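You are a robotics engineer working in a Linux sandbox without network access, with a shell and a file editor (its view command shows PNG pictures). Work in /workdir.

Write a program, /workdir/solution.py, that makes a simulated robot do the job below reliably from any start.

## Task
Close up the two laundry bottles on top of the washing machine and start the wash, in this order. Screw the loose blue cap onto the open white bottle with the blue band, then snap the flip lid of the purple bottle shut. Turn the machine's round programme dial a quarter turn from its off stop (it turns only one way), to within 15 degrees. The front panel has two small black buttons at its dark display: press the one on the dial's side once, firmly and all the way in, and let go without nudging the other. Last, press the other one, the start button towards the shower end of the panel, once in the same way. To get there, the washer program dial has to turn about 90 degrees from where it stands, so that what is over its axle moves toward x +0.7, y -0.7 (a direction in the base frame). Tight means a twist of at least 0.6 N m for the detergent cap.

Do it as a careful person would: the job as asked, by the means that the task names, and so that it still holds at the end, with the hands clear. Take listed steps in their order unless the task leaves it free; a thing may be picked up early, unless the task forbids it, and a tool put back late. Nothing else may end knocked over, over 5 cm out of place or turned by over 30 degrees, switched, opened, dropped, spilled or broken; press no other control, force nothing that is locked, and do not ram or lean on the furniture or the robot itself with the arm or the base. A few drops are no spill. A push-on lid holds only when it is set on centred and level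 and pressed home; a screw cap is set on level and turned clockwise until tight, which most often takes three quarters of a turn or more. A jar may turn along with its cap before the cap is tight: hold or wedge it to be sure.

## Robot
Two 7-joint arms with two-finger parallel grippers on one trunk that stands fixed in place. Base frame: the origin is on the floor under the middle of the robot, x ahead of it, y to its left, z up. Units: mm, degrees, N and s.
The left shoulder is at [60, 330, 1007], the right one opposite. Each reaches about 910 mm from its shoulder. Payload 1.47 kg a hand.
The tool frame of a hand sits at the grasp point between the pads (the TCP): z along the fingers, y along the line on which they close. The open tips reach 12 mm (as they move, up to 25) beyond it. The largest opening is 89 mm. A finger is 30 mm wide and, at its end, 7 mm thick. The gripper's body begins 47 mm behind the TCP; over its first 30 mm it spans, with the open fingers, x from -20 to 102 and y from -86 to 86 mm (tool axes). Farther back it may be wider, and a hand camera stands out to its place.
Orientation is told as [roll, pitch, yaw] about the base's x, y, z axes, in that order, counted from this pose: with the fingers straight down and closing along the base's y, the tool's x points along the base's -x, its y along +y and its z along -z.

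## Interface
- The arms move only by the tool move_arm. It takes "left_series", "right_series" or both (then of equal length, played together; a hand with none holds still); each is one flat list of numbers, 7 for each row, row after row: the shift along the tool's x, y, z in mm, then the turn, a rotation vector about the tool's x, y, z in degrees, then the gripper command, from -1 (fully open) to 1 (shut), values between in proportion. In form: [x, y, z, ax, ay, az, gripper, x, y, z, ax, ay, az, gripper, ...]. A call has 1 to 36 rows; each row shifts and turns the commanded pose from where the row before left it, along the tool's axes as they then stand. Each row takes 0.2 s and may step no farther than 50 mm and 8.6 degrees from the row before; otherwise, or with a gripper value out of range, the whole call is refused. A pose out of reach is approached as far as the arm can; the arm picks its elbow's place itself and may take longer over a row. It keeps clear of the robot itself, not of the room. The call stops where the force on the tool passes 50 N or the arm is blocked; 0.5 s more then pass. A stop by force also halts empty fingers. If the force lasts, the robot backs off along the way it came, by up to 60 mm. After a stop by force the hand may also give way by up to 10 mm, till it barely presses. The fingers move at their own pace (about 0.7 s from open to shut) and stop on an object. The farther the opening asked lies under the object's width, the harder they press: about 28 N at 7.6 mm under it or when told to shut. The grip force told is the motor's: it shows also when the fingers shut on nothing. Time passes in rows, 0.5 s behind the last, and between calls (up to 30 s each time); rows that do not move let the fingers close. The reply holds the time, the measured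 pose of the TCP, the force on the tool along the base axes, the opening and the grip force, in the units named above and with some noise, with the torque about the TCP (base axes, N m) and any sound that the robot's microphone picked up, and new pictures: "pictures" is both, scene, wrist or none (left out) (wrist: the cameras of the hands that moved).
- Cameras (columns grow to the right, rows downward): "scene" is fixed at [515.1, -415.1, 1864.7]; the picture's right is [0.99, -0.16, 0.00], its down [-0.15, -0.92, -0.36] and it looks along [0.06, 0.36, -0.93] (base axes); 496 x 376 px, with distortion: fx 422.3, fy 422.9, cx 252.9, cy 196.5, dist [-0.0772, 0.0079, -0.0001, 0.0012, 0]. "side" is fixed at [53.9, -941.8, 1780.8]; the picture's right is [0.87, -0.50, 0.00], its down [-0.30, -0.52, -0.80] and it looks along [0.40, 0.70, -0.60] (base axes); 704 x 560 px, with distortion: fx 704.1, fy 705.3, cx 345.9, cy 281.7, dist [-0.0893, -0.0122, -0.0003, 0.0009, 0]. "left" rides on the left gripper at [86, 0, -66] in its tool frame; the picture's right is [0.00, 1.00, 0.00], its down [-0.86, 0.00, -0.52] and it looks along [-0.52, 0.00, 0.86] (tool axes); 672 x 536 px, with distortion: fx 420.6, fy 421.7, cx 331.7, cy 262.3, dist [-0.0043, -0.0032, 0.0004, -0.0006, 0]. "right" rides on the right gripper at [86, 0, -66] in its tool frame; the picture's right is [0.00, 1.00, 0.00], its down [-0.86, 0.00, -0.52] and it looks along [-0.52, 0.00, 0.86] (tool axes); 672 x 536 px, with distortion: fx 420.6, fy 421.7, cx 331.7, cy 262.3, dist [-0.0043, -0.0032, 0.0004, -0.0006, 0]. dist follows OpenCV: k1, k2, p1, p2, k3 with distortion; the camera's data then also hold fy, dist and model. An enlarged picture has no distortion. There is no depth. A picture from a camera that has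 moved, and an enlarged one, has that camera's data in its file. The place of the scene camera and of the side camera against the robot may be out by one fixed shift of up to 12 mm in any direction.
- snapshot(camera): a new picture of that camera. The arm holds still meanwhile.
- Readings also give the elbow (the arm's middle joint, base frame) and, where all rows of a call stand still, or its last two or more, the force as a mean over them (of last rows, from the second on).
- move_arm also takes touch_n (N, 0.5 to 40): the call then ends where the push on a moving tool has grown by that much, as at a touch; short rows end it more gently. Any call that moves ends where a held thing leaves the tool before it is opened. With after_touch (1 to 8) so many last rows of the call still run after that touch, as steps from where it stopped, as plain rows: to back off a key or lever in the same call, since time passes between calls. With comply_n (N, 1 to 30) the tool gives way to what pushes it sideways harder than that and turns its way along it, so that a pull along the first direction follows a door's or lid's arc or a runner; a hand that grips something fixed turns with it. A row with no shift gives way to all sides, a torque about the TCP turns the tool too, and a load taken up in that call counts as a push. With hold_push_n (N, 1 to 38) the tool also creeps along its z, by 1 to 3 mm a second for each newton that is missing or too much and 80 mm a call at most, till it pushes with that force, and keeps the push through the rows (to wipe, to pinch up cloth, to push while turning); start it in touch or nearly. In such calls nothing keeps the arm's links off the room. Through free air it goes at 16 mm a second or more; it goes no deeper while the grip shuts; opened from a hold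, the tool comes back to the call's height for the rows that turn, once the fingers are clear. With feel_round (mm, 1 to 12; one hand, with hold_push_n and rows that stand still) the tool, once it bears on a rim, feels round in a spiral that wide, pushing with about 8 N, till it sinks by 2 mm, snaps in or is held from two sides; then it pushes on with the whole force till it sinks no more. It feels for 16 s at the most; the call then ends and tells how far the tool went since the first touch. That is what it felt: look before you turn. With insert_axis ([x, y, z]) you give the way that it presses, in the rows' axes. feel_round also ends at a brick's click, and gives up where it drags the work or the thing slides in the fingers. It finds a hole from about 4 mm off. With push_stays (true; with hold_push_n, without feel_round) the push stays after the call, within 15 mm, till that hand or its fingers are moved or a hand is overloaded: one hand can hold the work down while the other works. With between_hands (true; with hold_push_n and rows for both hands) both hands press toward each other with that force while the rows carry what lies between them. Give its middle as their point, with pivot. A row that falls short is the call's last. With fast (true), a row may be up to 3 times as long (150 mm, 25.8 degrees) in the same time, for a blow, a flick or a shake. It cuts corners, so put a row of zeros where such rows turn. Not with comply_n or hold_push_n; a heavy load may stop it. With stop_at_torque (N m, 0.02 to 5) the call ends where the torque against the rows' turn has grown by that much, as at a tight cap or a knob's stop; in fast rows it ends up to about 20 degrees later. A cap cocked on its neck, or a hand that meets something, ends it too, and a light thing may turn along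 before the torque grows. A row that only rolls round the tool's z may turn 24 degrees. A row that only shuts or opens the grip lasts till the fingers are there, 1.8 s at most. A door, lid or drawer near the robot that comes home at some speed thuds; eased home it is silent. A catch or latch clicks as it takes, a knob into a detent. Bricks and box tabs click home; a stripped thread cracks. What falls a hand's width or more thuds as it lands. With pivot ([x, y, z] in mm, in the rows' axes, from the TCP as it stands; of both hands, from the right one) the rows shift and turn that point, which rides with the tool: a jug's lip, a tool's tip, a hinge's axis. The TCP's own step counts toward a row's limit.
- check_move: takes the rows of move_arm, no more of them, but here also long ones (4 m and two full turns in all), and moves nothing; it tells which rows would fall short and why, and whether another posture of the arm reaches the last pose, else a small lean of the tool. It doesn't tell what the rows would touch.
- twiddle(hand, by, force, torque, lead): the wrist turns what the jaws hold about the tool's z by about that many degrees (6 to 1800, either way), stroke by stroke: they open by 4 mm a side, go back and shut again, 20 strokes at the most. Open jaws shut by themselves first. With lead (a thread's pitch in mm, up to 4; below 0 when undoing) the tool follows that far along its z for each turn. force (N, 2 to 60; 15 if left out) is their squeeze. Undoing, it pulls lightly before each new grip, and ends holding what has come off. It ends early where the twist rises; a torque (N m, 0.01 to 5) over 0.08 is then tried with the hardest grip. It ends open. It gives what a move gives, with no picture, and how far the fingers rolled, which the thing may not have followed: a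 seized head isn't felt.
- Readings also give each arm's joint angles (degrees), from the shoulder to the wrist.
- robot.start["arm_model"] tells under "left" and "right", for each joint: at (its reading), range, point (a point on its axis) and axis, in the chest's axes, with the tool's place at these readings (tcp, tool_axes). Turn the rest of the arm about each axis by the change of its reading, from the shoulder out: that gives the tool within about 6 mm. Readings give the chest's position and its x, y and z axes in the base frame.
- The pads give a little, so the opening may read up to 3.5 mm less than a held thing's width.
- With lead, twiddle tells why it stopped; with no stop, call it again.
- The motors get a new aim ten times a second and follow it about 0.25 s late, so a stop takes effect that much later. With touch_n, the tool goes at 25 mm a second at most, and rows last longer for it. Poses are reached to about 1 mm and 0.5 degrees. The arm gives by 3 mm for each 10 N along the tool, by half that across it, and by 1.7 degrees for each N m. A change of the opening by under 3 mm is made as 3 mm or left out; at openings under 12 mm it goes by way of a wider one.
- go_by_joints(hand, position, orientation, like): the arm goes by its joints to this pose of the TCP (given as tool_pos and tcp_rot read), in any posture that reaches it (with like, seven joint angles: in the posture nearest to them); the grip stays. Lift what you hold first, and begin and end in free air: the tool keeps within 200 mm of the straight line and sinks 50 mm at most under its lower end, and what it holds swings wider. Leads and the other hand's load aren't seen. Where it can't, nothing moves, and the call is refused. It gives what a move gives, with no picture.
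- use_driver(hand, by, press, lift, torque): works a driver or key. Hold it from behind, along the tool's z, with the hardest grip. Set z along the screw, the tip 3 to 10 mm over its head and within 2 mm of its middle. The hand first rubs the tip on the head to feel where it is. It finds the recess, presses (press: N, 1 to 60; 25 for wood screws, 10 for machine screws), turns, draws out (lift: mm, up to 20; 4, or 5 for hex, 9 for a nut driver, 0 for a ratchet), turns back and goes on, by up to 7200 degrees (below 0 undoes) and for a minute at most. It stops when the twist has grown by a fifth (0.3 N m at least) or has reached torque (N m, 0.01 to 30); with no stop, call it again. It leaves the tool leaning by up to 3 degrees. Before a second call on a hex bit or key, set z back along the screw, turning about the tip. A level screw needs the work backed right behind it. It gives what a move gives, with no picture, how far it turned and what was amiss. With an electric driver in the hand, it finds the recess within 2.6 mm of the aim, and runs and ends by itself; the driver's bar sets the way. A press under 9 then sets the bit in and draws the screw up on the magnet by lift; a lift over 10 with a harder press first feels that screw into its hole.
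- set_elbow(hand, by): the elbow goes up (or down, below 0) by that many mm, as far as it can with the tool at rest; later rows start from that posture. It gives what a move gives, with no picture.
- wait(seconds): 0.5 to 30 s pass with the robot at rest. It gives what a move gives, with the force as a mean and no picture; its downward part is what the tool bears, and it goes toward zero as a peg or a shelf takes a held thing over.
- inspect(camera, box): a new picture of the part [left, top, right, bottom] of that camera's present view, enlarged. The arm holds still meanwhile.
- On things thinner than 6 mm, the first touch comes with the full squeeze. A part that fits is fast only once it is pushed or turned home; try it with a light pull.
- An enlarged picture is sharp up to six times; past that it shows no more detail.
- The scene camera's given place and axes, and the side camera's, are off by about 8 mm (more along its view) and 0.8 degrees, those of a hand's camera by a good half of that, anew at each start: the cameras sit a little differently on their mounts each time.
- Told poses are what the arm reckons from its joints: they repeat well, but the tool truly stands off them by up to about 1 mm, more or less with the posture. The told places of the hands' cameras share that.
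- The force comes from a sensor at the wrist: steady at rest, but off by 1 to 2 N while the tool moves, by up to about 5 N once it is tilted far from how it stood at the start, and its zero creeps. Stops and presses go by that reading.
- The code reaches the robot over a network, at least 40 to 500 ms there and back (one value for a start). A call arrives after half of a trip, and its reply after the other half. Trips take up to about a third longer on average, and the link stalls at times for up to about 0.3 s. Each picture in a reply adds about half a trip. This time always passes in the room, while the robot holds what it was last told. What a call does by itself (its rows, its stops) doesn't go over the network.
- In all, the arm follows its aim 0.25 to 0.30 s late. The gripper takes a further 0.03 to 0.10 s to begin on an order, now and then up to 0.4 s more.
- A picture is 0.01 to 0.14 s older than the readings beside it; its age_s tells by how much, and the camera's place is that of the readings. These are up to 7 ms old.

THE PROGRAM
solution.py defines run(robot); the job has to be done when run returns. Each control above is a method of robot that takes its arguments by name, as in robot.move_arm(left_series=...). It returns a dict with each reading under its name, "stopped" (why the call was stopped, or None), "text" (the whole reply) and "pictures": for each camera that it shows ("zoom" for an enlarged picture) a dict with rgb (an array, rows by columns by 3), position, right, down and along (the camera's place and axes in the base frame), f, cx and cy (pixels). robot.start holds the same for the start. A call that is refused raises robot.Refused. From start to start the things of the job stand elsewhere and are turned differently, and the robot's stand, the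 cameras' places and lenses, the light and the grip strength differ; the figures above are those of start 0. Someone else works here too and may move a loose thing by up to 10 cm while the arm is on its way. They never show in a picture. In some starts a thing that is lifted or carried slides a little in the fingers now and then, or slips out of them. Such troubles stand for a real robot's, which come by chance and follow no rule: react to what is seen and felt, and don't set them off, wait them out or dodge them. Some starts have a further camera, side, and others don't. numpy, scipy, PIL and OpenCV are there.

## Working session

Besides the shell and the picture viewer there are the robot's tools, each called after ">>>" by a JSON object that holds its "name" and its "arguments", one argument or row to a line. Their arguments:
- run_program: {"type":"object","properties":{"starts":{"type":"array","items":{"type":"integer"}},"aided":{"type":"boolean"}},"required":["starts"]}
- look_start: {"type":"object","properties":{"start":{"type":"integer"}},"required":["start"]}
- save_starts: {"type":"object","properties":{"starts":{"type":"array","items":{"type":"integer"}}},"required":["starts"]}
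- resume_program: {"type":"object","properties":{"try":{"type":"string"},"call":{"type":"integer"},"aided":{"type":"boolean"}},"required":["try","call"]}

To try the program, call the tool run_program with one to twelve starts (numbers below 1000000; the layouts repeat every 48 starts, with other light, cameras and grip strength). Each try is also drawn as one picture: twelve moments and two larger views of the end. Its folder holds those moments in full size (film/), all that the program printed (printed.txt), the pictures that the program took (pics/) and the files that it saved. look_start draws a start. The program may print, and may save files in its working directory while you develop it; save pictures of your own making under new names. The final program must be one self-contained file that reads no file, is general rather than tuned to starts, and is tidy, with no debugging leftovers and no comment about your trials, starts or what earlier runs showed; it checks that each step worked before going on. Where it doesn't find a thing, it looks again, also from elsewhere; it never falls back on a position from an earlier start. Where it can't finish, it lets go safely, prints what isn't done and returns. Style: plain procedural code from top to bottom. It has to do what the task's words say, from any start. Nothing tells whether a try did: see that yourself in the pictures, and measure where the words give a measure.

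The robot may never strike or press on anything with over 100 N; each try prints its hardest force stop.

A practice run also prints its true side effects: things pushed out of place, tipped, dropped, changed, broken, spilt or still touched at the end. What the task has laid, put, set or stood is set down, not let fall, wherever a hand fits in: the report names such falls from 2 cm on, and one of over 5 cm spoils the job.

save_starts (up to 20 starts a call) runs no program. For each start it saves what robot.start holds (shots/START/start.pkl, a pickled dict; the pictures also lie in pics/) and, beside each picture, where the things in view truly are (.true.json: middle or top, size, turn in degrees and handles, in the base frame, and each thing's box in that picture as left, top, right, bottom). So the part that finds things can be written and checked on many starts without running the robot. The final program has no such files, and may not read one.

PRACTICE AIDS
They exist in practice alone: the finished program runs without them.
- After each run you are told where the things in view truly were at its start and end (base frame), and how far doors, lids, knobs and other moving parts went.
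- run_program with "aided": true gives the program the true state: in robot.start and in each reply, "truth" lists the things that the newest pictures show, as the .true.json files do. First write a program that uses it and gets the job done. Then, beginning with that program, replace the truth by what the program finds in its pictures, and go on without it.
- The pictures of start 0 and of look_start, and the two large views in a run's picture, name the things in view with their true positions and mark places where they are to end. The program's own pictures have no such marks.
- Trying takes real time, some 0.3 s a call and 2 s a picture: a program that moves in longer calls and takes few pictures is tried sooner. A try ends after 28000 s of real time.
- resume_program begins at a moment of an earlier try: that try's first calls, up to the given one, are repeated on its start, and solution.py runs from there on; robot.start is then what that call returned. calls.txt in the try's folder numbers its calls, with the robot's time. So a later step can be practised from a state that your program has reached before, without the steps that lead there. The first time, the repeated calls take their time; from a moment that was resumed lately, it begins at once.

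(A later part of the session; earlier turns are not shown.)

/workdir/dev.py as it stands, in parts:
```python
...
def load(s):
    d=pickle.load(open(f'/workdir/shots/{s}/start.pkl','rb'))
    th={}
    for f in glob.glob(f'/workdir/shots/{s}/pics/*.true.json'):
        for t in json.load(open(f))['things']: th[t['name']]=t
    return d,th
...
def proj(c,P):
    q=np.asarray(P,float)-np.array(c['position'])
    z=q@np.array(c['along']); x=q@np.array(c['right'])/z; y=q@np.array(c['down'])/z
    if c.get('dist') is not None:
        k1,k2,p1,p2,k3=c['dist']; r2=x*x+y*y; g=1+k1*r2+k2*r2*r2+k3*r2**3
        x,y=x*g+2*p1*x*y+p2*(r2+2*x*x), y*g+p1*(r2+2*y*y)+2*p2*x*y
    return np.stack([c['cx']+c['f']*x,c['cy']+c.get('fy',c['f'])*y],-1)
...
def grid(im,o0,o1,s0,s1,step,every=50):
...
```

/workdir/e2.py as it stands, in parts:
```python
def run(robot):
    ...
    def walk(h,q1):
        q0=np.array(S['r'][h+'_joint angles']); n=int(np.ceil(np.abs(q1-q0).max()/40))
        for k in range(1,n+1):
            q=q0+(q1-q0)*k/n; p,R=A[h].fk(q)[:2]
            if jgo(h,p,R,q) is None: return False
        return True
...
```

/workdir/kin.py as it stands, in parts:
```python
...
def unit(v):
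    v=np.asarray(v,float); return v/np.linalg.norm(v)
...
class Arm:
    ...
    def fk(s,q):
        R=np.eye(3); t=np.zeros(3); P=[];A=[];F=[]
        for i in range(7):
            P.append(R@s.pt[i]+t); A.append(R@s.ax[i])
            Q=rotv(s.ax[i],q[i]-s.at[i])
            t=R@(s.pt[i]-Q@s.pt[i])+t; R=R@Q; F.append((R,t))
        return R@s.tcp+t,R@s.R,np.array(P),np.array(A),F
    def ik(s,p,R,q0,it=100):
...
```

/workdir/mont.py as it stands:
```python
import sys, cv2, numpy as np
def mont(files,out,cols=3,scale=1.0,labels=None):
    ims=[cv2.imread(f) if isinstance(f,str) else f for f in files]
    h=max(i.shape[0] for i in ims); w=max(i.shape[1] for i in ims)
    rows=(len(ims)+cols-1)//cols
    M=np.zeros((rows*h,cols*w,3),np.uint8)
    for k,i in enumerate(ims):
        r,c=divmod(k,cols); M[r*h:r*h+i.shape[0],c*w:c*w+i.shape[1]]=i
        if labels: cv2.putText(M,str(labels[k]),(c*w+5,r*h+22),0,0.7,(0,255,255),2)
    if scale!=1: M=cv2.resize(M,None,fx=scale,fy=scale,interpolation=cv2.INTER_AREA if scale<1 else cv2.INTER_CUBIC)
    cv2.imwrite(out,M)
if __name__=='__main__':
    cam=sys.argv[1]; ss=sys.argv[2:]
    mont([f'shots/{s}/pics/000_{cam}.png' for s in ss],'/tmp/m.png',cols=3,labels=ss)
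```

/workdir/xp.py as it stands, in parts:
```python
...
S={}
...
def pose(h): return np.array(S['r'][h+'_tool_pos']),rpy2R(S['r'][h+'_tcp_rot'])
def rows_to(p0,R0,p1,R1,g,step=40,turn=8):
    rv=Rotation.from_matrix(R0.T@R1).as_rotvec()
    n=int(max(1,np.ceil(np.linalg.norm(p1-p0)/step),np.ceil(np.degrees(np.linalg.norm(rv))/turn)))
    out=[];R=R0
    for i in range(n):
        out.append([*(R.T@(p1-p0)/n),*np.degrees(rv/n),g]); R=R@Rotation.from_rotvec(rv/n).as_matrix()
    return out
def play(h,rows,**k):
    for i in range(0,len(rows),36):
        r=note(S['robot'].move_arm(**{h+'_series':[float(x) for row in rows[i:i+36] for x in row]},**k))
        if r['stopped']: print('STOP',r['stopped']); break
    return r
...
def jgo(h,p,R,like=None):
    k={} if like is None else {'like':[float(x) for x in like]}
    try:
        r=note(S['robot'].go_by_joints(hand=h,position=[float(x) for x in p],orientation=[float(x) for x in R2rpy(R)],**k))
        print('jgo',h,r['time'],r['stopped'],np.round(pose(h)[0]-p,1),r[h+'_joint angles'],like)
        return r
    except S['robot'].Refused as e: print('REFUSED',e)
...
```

```bash
cd /workdir; sed -i 's#np.abs(q1-q0).max()/40#np.abs(q1-q0).max()/10#' e2.py
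cat >> e2.py <<'E'
    log=[]
    def okq(q):
        p,R,P,_,_=A['right'].fk(q)
        pts=np.array([P[3],P[4],P[6],p,p+R@[110,0,-80]])
        return ((pts>[-100,-600,900])&(pts<[720,-60,1600])).all() and p[0]>230 and P[4][0]>200 and (q>A['right'].rng[:,0]+8).all() and (q<A['right'].rng[:,1]-8).all() and q[3]<160 and -75<q[5]<150
    for size in (10,20,30,45):
        n=0;tries=0
        while n<40 and tries<100000:
            tries+=1
            q0=np.array(S['r']['right_joint angles']); d=rng.uniform(-1,1,7); q=q0+d*size/np.abs(d).max()
            if not okq(q): continue
            n+=1; t0=S['r']['time']; p,R=A['right'].fk(q)[:2]
            r=jgo('right',p,R,q)
            log.append(('j',size,q0,q,None if r is None else np.array(r['right_joint angles']),S['r']['time']-t0))
    n=0;tries=0
    while n<80 and tries<100000:
        tries+=1
        q0=np.array(S['r']['right_joint angles']); d=rng.uniform(-1,1,7); q=q0+d*30/np.abs(d).max()
        if not okq(q): continue
        n+=1; t0=S['r']['time']; p,R=A['right'].fk(q)[:2]; p0,R0=pose('right')
        r=play('right',rows_to(p0,R0,p,R,-1))
        log.append(('m',p0,R0,p,R,q0,np.array(r['right_joint angles']),r['time']-t0,r['text']))
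    pickle.dump(log,open('log.pkl','wb'))
E
cat kin.py xp.py e2.py | sed 's/^        print(.jgo.*$/        pass/; s/print(.REFUSED.,e)/pass/' > solution.py
```

```text
(no output)
```

>>> {"name": "run_program", "arguments": {
  "starts": [21],
  "aided": true
}}

```text
start 21: the program ran to its end; ended at 721 s after 350 calls; force stops 0; side effects: none; picture: runs/009_start21/film.png
truly, at the start (base frame, mm): detergent bottle middle [298.0, 409.0, 945.0], turned -150.0 degrees; wool wash flip lid middle [590.0, 552.0, 1098.0], turned to 120.0 degrees (shut 0.0, open 150.0); washer program dial middle [497.0, 336.0, 783.0], turned to 0.0 degrees (shut 0.0, open 310.0); washer temperature button middle [632.0, 352.0, 758.0], slid to -0.0 (shut 0.0, open 3.0); washer start button middle [745.0, 352.0, 758.0], slid to -0.0 (shut 0.0, open 3.0)
truly, at the end (base frame, mm): detergent bottle middle [298.0, 409.0, 945.0], turned -150.0 degrees; wool wash flip lid middle [590.0, 552.0, 1098.0], turned to 120.0 degrees (shut 0.0, open 150.0); washer program dial middle [497.0, 336.0, 783.0], turned to 0.0 degrees (shut 0.0, open 310.0); washer temperature button middle [632.0, 352.0, 758.0], slid to -0.0 (shut 0.0, open 3.0); washer start button middle [745.0, 352.0, 758.0], slid to -0.0 (shut 0.0, open 3.0)
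truly, parts that move: wool wash flip lid turns from 0 (shut) to 150 (open) degrees: 120 at the start, 120 to 120 on the way, 120 at the end; washer program dial turns from 0 (shut) to 310 (open) degrees: 0 at the start, 0 to 0 on the way, 0 at the end; washer temperature button slides from 0 (shut) to 3 (open) mm: -0 at the start, -0 to -0 on the way, -0 at the end; washer start button slides from 0 (shut) to 3 (open) mm: -0 at the start, -0 to -0 on the way, -0 at the end; hand soap pump slides from 0 (shut) to 14 (open) mm: -0 at the start, -0 to -0 on the way, -0 at the end; left mirror door turns from 0 (shut) to 95 (open) degrees: 0 at the start, 0 to 0 on the way, 0 at the end; upper vanity drawer slides from 0 (shut) to 260 (open) mm: 0 at the start, 0 to 0 on the way, 0 at the end; travel bottle flip lid turns from 0 (shut) to 150 (open) degrees: -0 at the start, -0 to -0 on the way, -0 at the end
goto right [-0.3  0.1  0. ] 0.1 [34.7, -30.4, -22.0, 97.4, -11.8, 110.7, -168.9] [0.2, 0.4, 0.3] 88.9
(np.float64(307.1361857972046), array([ 36.5 , -44.33, -32.38, 133.26,  84.47,  72.38, -98.52]))
```

```bash
cd /workdir; cat > t4.py <<'E'
from dev import *; from kin import *
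np.set_printoptions(precision=0,suppress=True,linewidth=170)
D=[pickle.load(open(f'runs/009_start21/c{i}.pkl','rb')) for i in range(44)]
ims=[np.ascontiguousarray(D[i]['pictures']['left']['rgb'][...,::-1]) for i in (0,5,9,14,20)]
ims.append(np.percentile([d['pictures']['left']['rgb'][...,::-1] for d in D],30,axis=0).astype(np.uint8))
mont(ims,'/tmp/m.png',3)
log=pickle.load(open('runs/009_start21/log.pkl','rb'))
for size in (10,20,30,45):
    L=[l for l in log if l[0]=='j' and l[1]==size]
    print(size,'dev',np.sort([999 if l[4] is None else np.abs(l[4]-l[3]).max() for l in L])[[20,30,34,35,36,37,38,39]],'t',np.median([l[5] for l in L]))
    for l in L:
        if l[4] is None or np.abs(l[4]-l[3]).max()>15: print('  ',l[2],l[3],l[4])
d,_=load(21); a=Arm(d,'right')
dev=[]
for l in log:
    if l[0]!='m': continue
    _,p0,R0,p,R,q0,q1,t,txt=l; q=q0.copy(); rv=Rotation.from_matrix(R0.T@R).as_rotvec()
    for k in range(1,21): q,e=a.ik(p0+(p-p0)*k/20,R0@Rotation.from_rotvec(rv*k/20).as_matrix(),q)
    dev.append(np.abs(q-q1).max())
    if dev[-1]>6: print(q0,q1,q1-q,round(e,1),[x for x in txt.split('\n') if 'reach' in x or 'clear' in x])
print(np.round(np.sort(dev),1).tolist())
E
python3 t4.py
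```

```text
10 dev [2. 2. 3. 3. 3. 3. 4. 5.] t 1.2000000000000313
20 dev [ 2.  4.  4.  5. 10. 10. 13. 23.] t 1.5
   [-45. -60.  30. 124.  96.  47.  58.] [-52. -68.  43. 125. 116.  33.  73.] [-29. -48.  41. 120. 118.  10.  53.]
30 dev [  1.   3.   5.  19.  19.  39.  76. 999.] t 1.6000000000000227
   [  5.  -0.   4. 126. -22. -64. 125.] [-25.  -3.  11.  96.  -9. -51. 135.] [ -6.  -3.  -7.  96. -10. -51. 134.]
   [-51. -22.  95. 153. -67.  75. 125.] [-77. -52. 101. 140. -66.  86. 141.] [ -1.  17.  33. 138. -92. 138. 150.]
   [ -18.   -4.   36.  158. -113.   79.  131.] [ -8.  -0.   6. 157. -85.  94. 123.] [-27.  -1.  24. 158. -85.  93. 122.]
   [-52.  -9.  51. 104. -94. 117. 111.] [ -44.   12.   81.  123. -122.  135.  120.] [-69. -26.  90. 120. -93. 102. 129.]
   [-47. -23.  44. 106. -89.  71. 110.] [-57. -49.  48. 136. -93.  88.  80.] None
45 dev [  4.   6.  10.  13.  16.  66. 101. 999.] t 1.8999999999999773
   [-94.   6.  97.  90. -55.  59. 111.] [-138.   51.  138.  120.  -90.   31.   84.] [-106.  -33.   37.  105.  -89.  -51.  138.]
   [ -32.   10.   46.   58. -152.  -37.   63.] [ -43.   -7.   44.   86. -151.    8.   96.] None
   [ -20.   -8.  -18.  112. -114.  -43.    3.] [ -60.    2.   27.  122. -156.  -70.  -12.] [ -44.    2.   11.  122. -156.  -70.  -13.]
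   [  56.  -20.  -43.  103. -120.  -16.   82.] [ 75. -65. -58. 104. -82. -38.  63.] [ 18.   1. -65.  94. -36. -92. 105.]
[ 133.   12. -124.  109. -153.  -75.   59.] [ 107.   44. -144.   80. -159.  -72.   54.] [-10.   5.  -4.   1.  13.  -2. -10.] 0.0 []
[ 107.   44. -144.   80. -159.  -72.   54.] [  88.   35. -127.   76. -151.  -42.   29.] [-4.  4. -3.  1. 12. -1. -8.] 0.0 []
[  88.   35. -127.   76. -151.  -42.   29.] [  58.   60. -120.   98. -152.  -53.   39.] [-2.  3. -3.  0.  6. -1. -5.] 0.0 []
[  58.   60. -120.   98. -152.  -53.   39.] [  36.   93. -136.   81. -150.  -29.   48.] [-1.  1. -3.  1.  7. -0. -6.] 0.0 []
[  36.   93. -136.   81. -150.  -29.   48.] [  39.  106. -144.   83. -148.    3.   20.] [  4.  -3.   3.   2.  15.   2. -19.] 0.0 []
[  39.  106. -144.   83. -148.    3.   20.] [  66.  105. -151.  110. -140.  -22.   19.] [-1.  1. -2.  1.  8. -0. -8.] 0.0 []
[  94.   11. -113.   89.  -30.  -20.  -13.] [ 129.  -11. -152.   90. -128.  -23.   74.] [-7. -1.  9. -1. -3.  1.  2.] 0.0 []
[ 129.  -11. -152.   90. -128.  -23.   74.] [ 121.   -5. -126.   57. -117.  -41.   61.] [-1. -2.  6. -3. -8.  2.  5.] 0.0 []
[ 124.   11. -126.   66. -162.  -49.   65.] [ 117.   15. -144.   69. -152.  -70.   34.] [-12.   2.   6.   0.   7.  -2.  -4.] 0.0 []
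[  72.    2. -113.   97. -136.  -66.   60.] [  48.   38.  -94.  119. -138.  -45.   11.] [-113.   45.   78.    8.   34.    2.  -61.] 198.5 []
[  91.   10. -112.   75. -156.  -72.   10.] [ 100.    0. -144.   49. -104.  -64.  -13.] [-6.  1.  5.  1.  1. -0. -1.] 0.0 []
[ 100.    0. -144.   49. -104.  -64.  -13.] [  94.    8. -124.   68. -156.  -62.    4.] [ 7. -2. -3. -1. -5.  1.  3.] 0.0 []
[0.3, 0.3, 0.4, 0.4, 0.4, 0.4, 0.5, 0.6, 0.6, 0.6, 0.6, 0.7, 0.7, 0.7, 0.7, 0.7, 0.7, 0.8, 0.9, 0.9, 0.9, 1.0, 1.1, 1.1, 1.1, 1.2, 1.2, 1.2, 1.2, 1.2, 1.2, 1.3, 1.3, 1.4, 1.4, 1.5, 1.5, 1.6, 1.7, 1.7, 1.7, 1.7, 1.8, 1.8, 1.8, 1.8, 1.8, 1.9, 2.0, 2.3, 2.4, 2.4, 2.6, 2.6, 2.8, 2.8, 2.8, 2.9, 3.1, 3.4, 3.6, 3.6, 3.6, 3.9, 4.1, 4.4, 4.7, 5.7, 6.1, 6.2, 7.0, 7.1, 7.6, 7.7, 8.8, 11.6, 12.1, 13.2, 19.5, 113.3]
```

View /tmp/m.png

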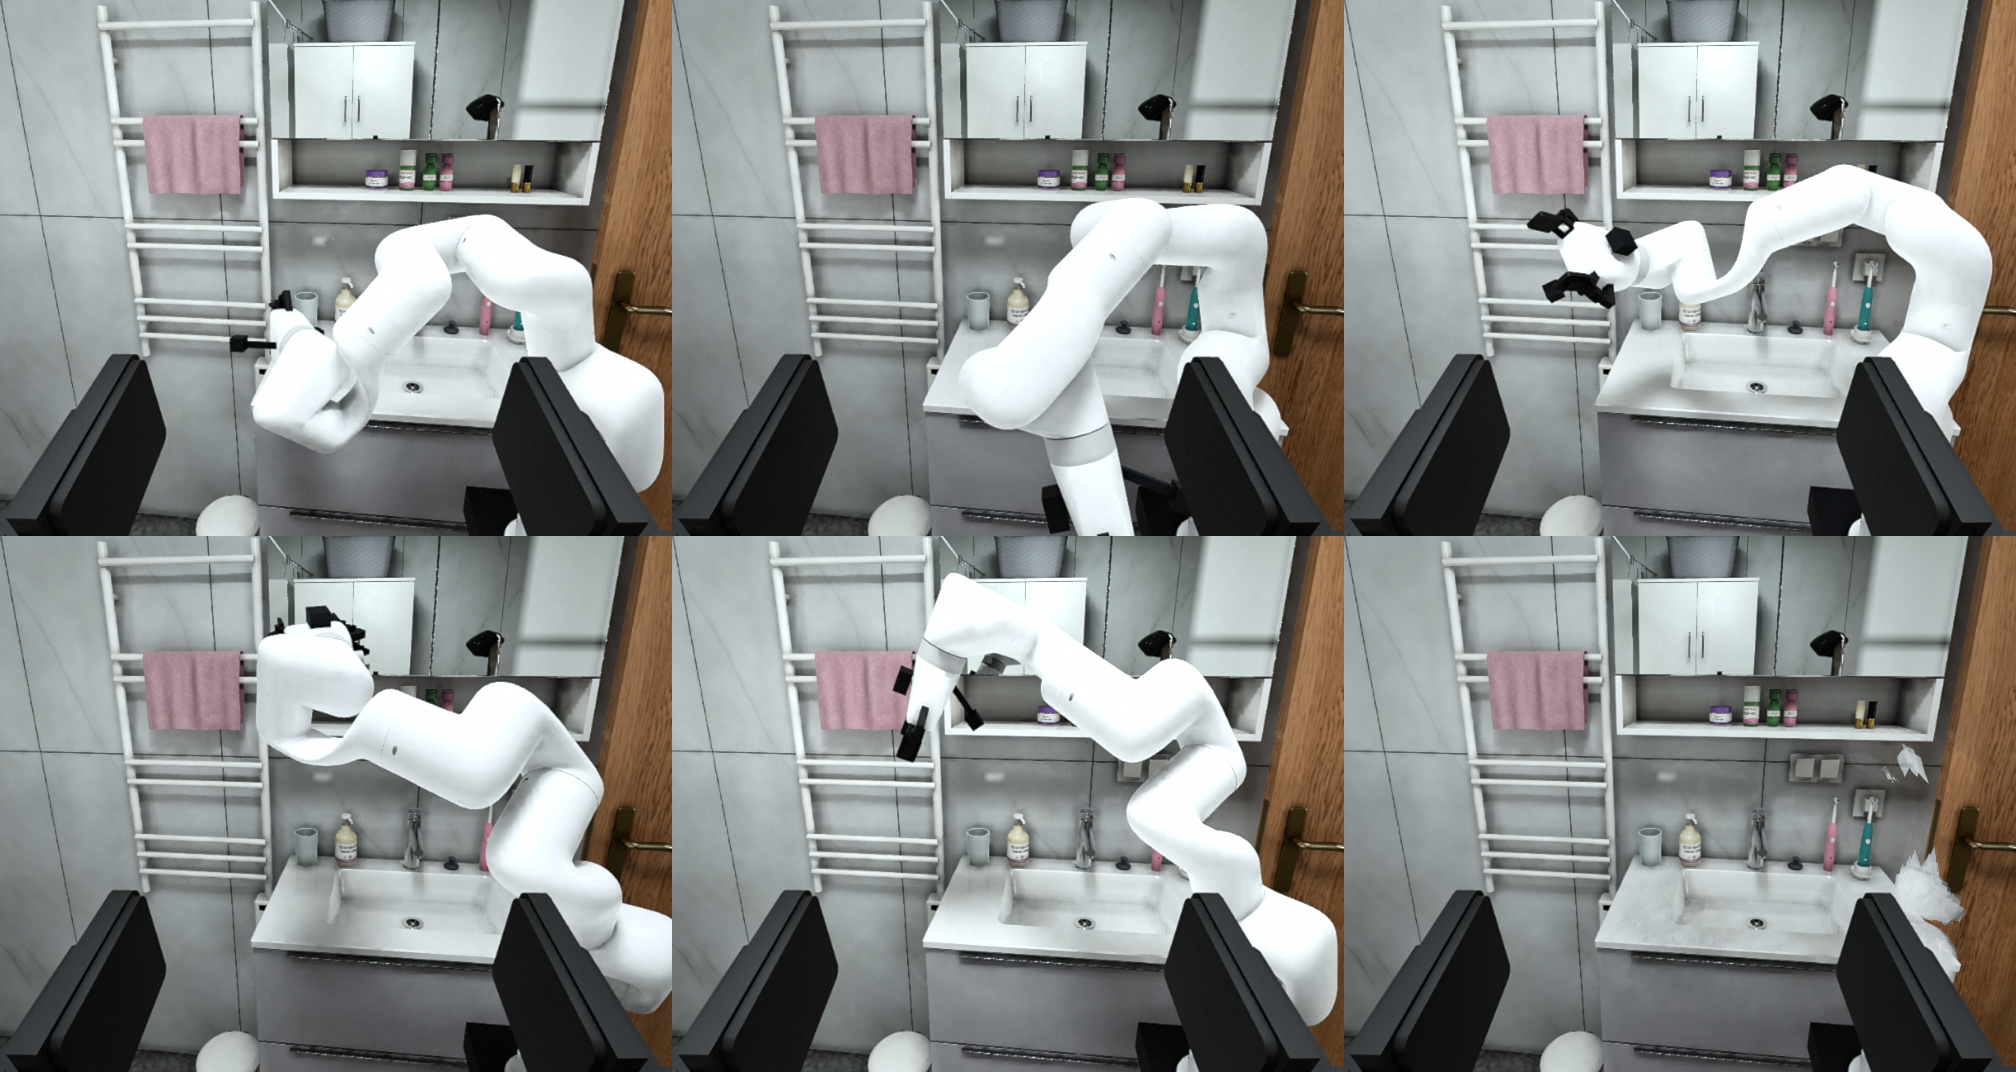

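```bash
cd /workdir; cat > carve.py <<'E'
from dev import *; from kin import *
from scipy.optimize import minimize
np.set_printoptions(precision=1,suppress=True,linewidth=170)
D=[pickle.load(open(f'runs/009_start21/c{i}.pkl','rb')) for i in range(44)]
Rr=[pickle.load(open(f'runs/009_start21/r{i}.pkl','rb')) for i in range(44)]
I=np.array([cv2.GaussianBlur(d['pictures']['left']['rgb'],(0,0),0.8) for d in D]).astype(np.int16)
bg=np.percentile(I,30,axis=0)
M=[]
for im in I:
    m=(np.abs(im-bg).max(2)>22)|(im.min(2)>215)
    m[bg.max(2)<70]|=False
    m=cv2.morphologyEx(m.astype(np.uint8),cv2.MORPH_CLOSE,np.ones((7,7),np.uint8))
    cv2.fillPoly(m,[np.array([[105,350],[140,350],[172,435],[135,536],[0,536],[0,505]]),np.array([[518,350],[550,352],[672,515],[672,536],[528,536],[488,435]]),np.array([[520,340],[600,335],[600,470],[520,470]])],1)
    M.append(m)
M=np.array(M); cam=D[0]['pictures']['left']
d,_=load(21); a=Arm(d,'right')
F0=a.fk(np.zeros(7))[4]; base=np.array([60,-329.9,1007.1])
FK=[a.fk(r['right_joint angles'])[4] for r in Rr]
def carve(link,lo,hi,step,x):
    G=np.stack(np.meshgrid(*[np.arange(l,h+1,step) for l,h in zip(lo,hi)],indexing='ij'),-1); sh=G.shape[:3]; G=G.reshape(-1,3).astype(float)
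    R0,t0=F0[link]; L=(G+base-t0)@R0; miss=np.zeros(len(G),int)
    c=dict(cam); c['position']=cam['position']+x[:3]; c['cx']+=x[3]; c['cy']+=x[4]
    for F,m in zip(FK,M):
        R,t=F[link]; uv=np.round(proj(c,L@R.T+t)).astype(int)
        ok=(uv[:,0]>=0)&(uv[:,0]<672)&(uv[:,1]>=0)&(uv[:,1]<536)
        miss[ok]+=m[uv[ok,1],uv[ok,0]]==0
    return G,miss,sh
B={1:((-100,-160,-100),(100,160,260)),2:((-100,-160,100),(160,160,400)),3:((-120,-160,200),(160,160,560)),4:((-120,-160,400),(80,160,720)),5:((-180,-120,540),(60,120,780)),6:((-240,-120,700),(0,120,920))}
x=minimize(lambda x:-sum(np.exp(-carve(k,*B[k],14,x)[1]/1.0).sum() for k in(3,5,6)),np.zeros(5),method='Nelder-Mead',options=dict(initial_simplex=np.vstack([np.zeros(5),4*np.eye(5)]),maxfev=120)).x
print(x); out={}; ims=[]
for k in B:
    G,miss,sh=carve(k,*B[k],4,x); V=(miss<=2); out[k]=G[V]; V=V.reshape(sh); lo,hi=B[k]
    for ax in (1,0):
        im=V.sum(ax).T[::-1]; im=cv2.resize(np.clip((im>0)*80+im*5,0,255).astype(np.uint8),None,fx=5,fy=5,interpolation=cv2.INTER_NEAREST)
        ims.append(grid(np.dstack([im]*3),lo[1-ax]-2,hi[2]+2,1,-1,0.8))
pickle.dump(out,open('vox.pkl','wb'))
mont(ims,'/tmp/m.png',4,labels=[f'L{k+1} {w}' for k in B for w in('xz','yz')])
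E
time python3 carve.py
```

```text
[ 0.8  0.6  0.9 -0.7  0.4]
real	0m16.350s
user	0m20.947s
sys	0m2.123s
```

View /tmp/m.png

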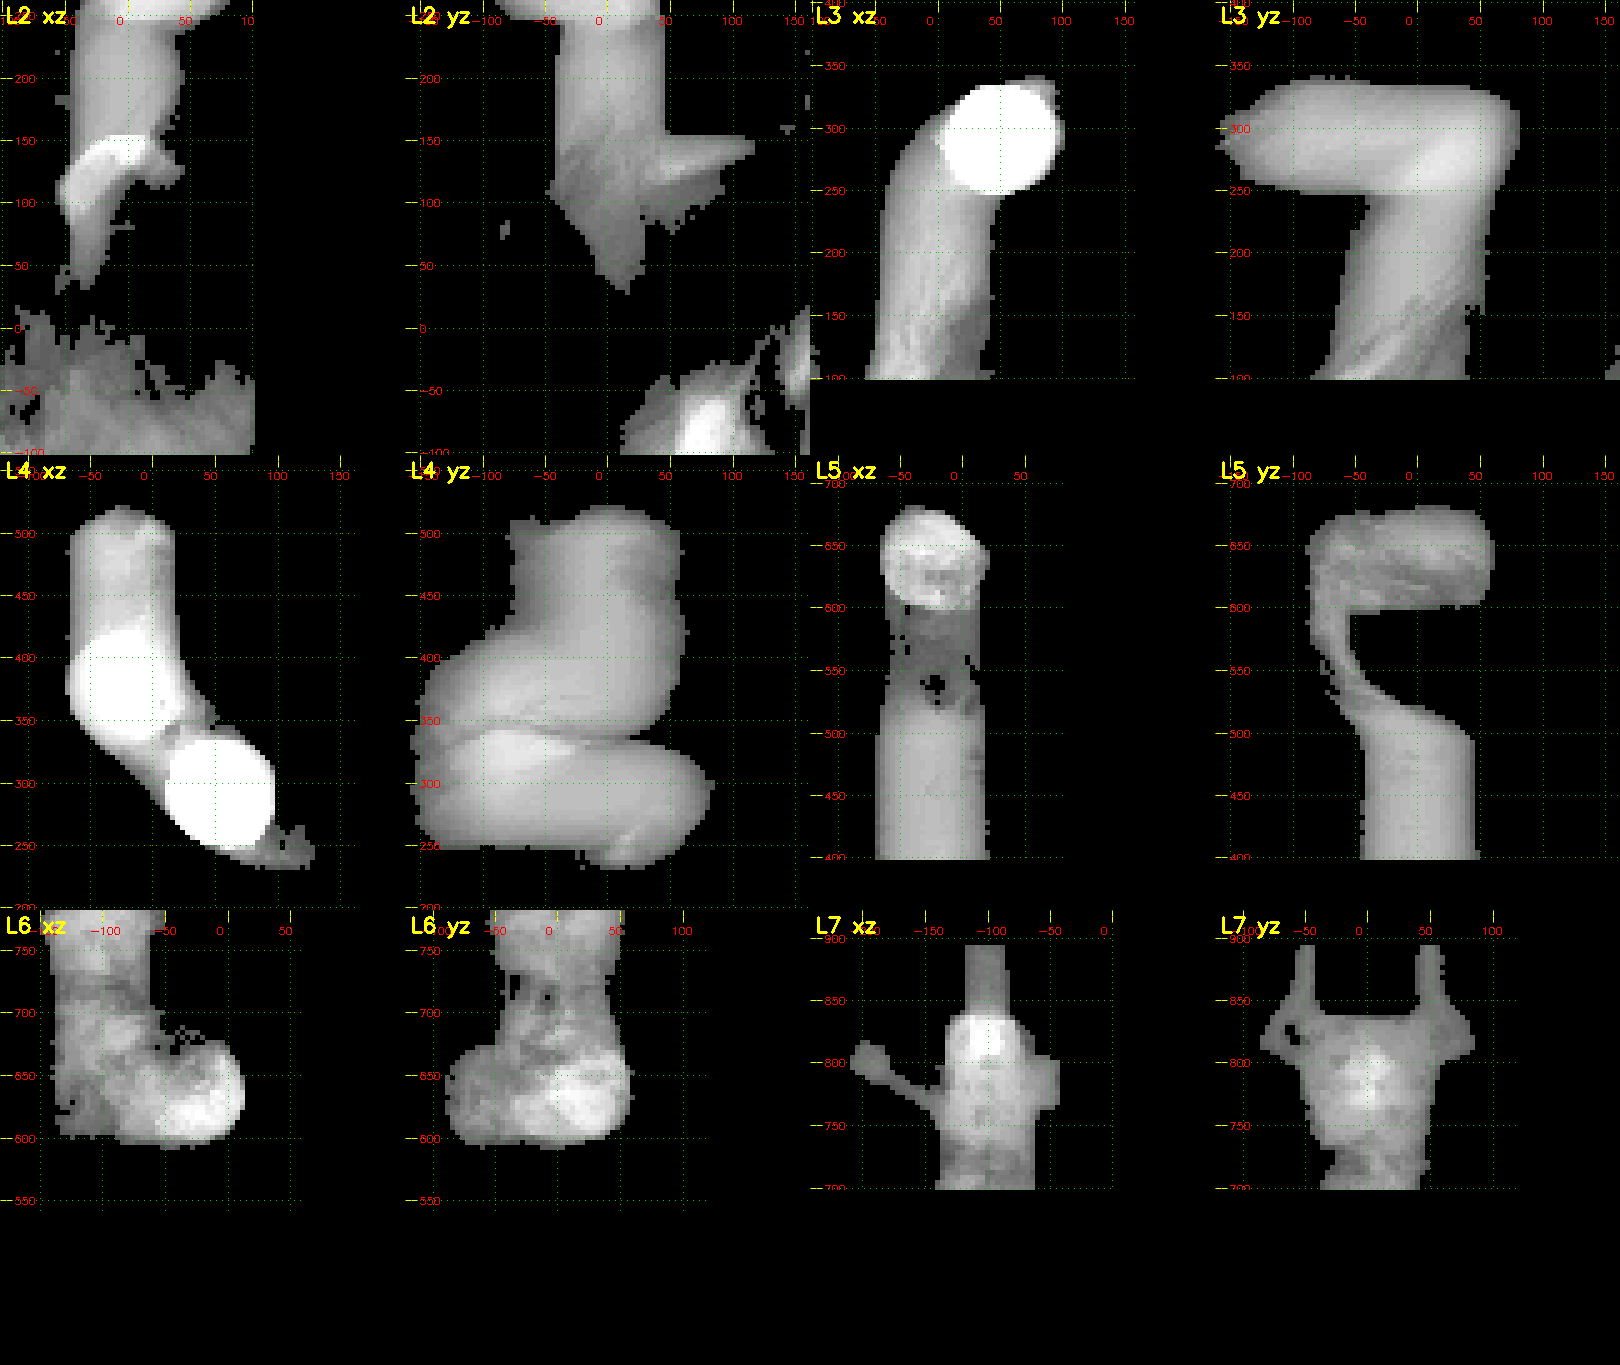

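```bash
cd /workdir; cat > t6.py <<'E'
from dev import *; from kin import *
LINKS=[(0,(0,0,-200),(0,0,0),66,4),
(1,(0,80,0),(0,75,70),58,2),(1,(0,35,115),(0,0,135),54,2),(1,(0,0,180),(0,0,180),48,1),
(2,(0,5,225),(45,30,288),52,3),(2,(52,-20,293),(52,-20,293),48,1),
(3,(52,-65,293),(52,-112,293),48,2),(3,(15,-112,332),(-25,-105,372),50,2),(3,(-25,-55,380),(-25,8,385),52,2),(3,(-25,0,435),(-25,0,480),48,2),
(4,(-25,-35,520),(-25,-55,590),42,3),(4,(-25,-50,635),(-25,25,635),43,3),
(5,(-65,0,635),(-101,0,635),44,2),(5,(-101,0,670),(-101,0,740),43,3)]
def spheres(a,q):
    F0=a.fk(np.zeros(7))[4]; F=a.fk(q)[4]; out=[]
    for k,p0,p1,r,n in LINKS:
        for p in np.linspace(p0,p1,n):
            L=F0[k][0].T@(p+a.pt[0]-F0[k][1]); out.append((F[k][0]@L+F[k][1],r))
    return out
def draw(c,S,extra=()):
    im=np.ascontiguousarray(c['rgb'][...,::-1])
    for p,r in S:
        z=(p-c['position'])@c['along']
        if z>100: cv2.circle(im,tuple(proj(c,p).astype(int)),int(r*c['f']/z),(0,0,255),1)
    for p,q in extra:
        P=np.linspace(p,q,20); P=P[((P-c['position'])@c['along']>100)&(np.abs(proj({**c,'dist':None},P)-300).max(1)<600)]
        if len(P)>1: cv2.polylines(im,[proj(c,P).astype(np.int32)],False,(0,255,0),1)
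    return im
ims=[]
tb=[(-100,-440,740),(150,-440,740),(150,440,740),(-100,440,740)]
ex=[(tb[i],tb[(i+1)%4]) for i in range(4)]+[((-40,0,740),(-40,0,1700))]
for s,cam in ((0,'side'),(22,'side'),(22,'scene'),(7,'scene'),(5,'scene')):
    d,_=load(s); S=sum([spheres(Arm(d,h),d[h+'_joint angles']) for h in('left','right')],[])
    c=d['pictures'][cam]
    if cam=='scene':
        k=1.4; c=dict(c,rgb=cv2.resize(c['rgb'],None,fx=k,fy=k),f=c['f']*k,fy=c['fy']*k,cx=c['cx']*k,cy=c['cy']*k)
    ims.append(draw(c,S,ex))
d,_=load(21); r=pickle.load(open('runs/009_start21/r20.pkl','rb')); c=pickle.load(open('runs/009_start21/c20.pkl','rb'))['pictures']['left']
ims.append(draw(c,spheres(Arm(d,'right'),r['right_joint angles'])))
mont(ims,'/tmp/m.png',3)
E
python3 t6.py
```

```text
(no output)
```

View /tmp/m.png

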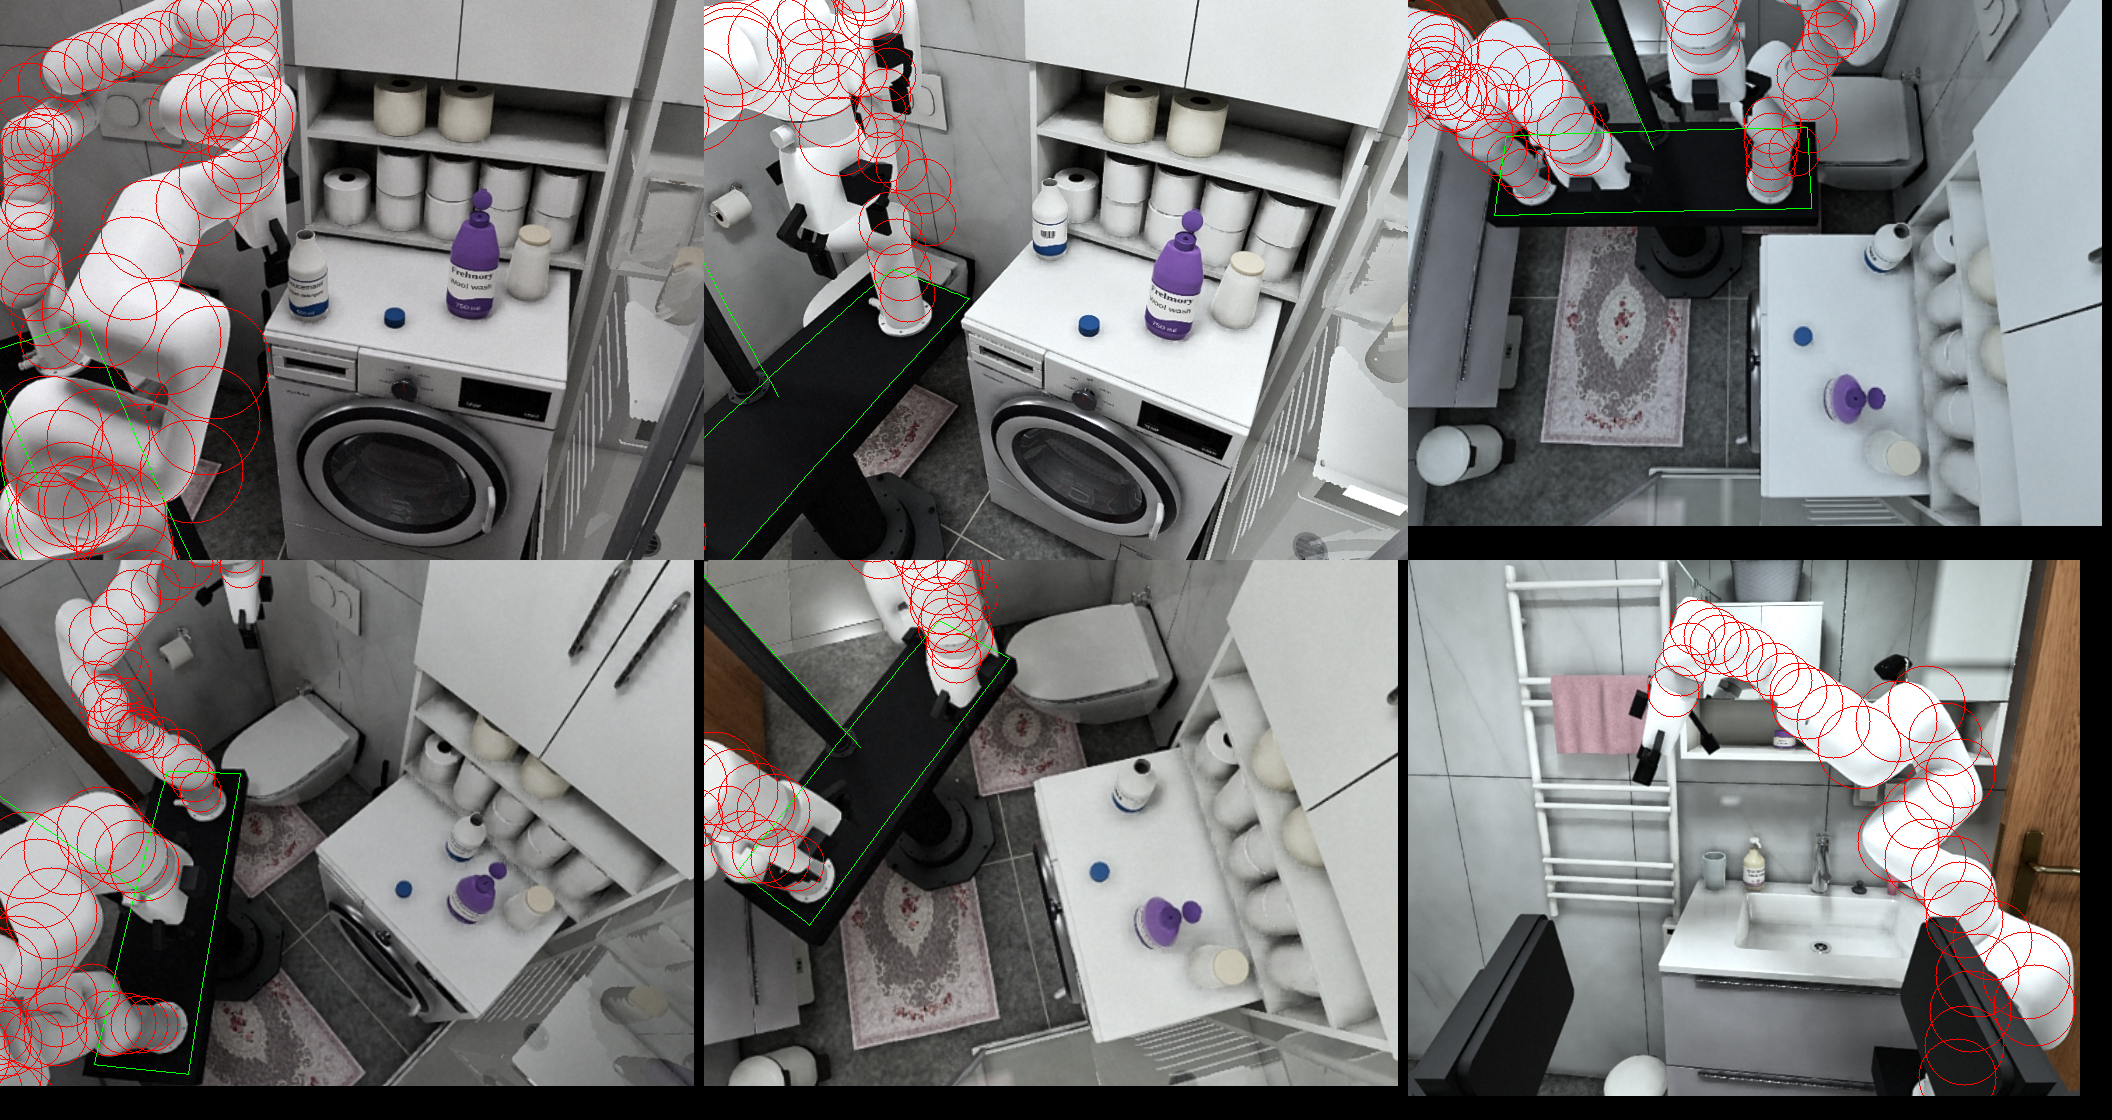

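```bash
cd /workdir; cat > t7.py <<'E'
from dev import *; from kin import *
P=[list(pickle.load(open(f'runs/004_start0/a{i}.pkl','rb'))['pictures'].values())[0] for i in (1,2,6,7,9)]
mx=np.max([p['rgb'] for p in P],0)
g=(255*(mx/255.)**0.5).astype(np.uint8)
c=dict(P[0],position=np.array([86,0,-66.]),right=np.array([0,1.,0]),down=unit([-0.8556,0,-0.5177]),along=unit([-0.5177,0,0.8556]))
im=cv2.resize(g[320:,:,::-1],None,fx=3,fy=3,interpolation=cv2.INTER_CUBIC)
for s in(-1,1):
    for p in [(15,44.5,12),(15,51.5,12),(-15,44.5,12),(15,51.5,-10),(15,51.5,-25),(-15,44.5,-25)]:
        uv=(proj(c,np.array(p)*[1,s,1])-[0,320])*3+1; cv2.circle(im,tuple(uv.astype(int)),3,(0,0,255),-1)
rows=[im]
for s,h in((1,'left'),(12,'right')):
    d,_=load(s); g=(255*(d['pictures'][h]['rgb']/255.)**0.5).astype(np.uint8)
    rows.append(cv2.resize(g[320:,:,::-1],None,fx=3,fy=3,interpolation=cv2.INTER_CUBIC))
cv2.imwrite('/tmp/m.png',np.vstack(rows)[:1900])
print({(load(s)[0]['pictures'][h]['f'],load(s)[0]['pictures'][h]['cx'],load(s)[0]['pictures']['scene']['f']) for s in range(0,48,3) for h in('left','right')})
E
python3 t7.py
```

```text
{(420.6, 331.7, 481.9), (420.6, 331.7, 352.4), (420.6, 331.7, 391.9), (420.6, 331.7, 318.5), (420.6, 331.7, 356.1), (420.6, 331.7, 465.6), (420.6, 331.7, 394.1), (420.6, 331.7, 361.5), (420.6, 331.7, 431.3), (420.6, 331.7, 399.2), (420.6, 331.7, 422.3), (420.6, 331.7, 412.5), (420.6, 331.7, 472.4)}
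```

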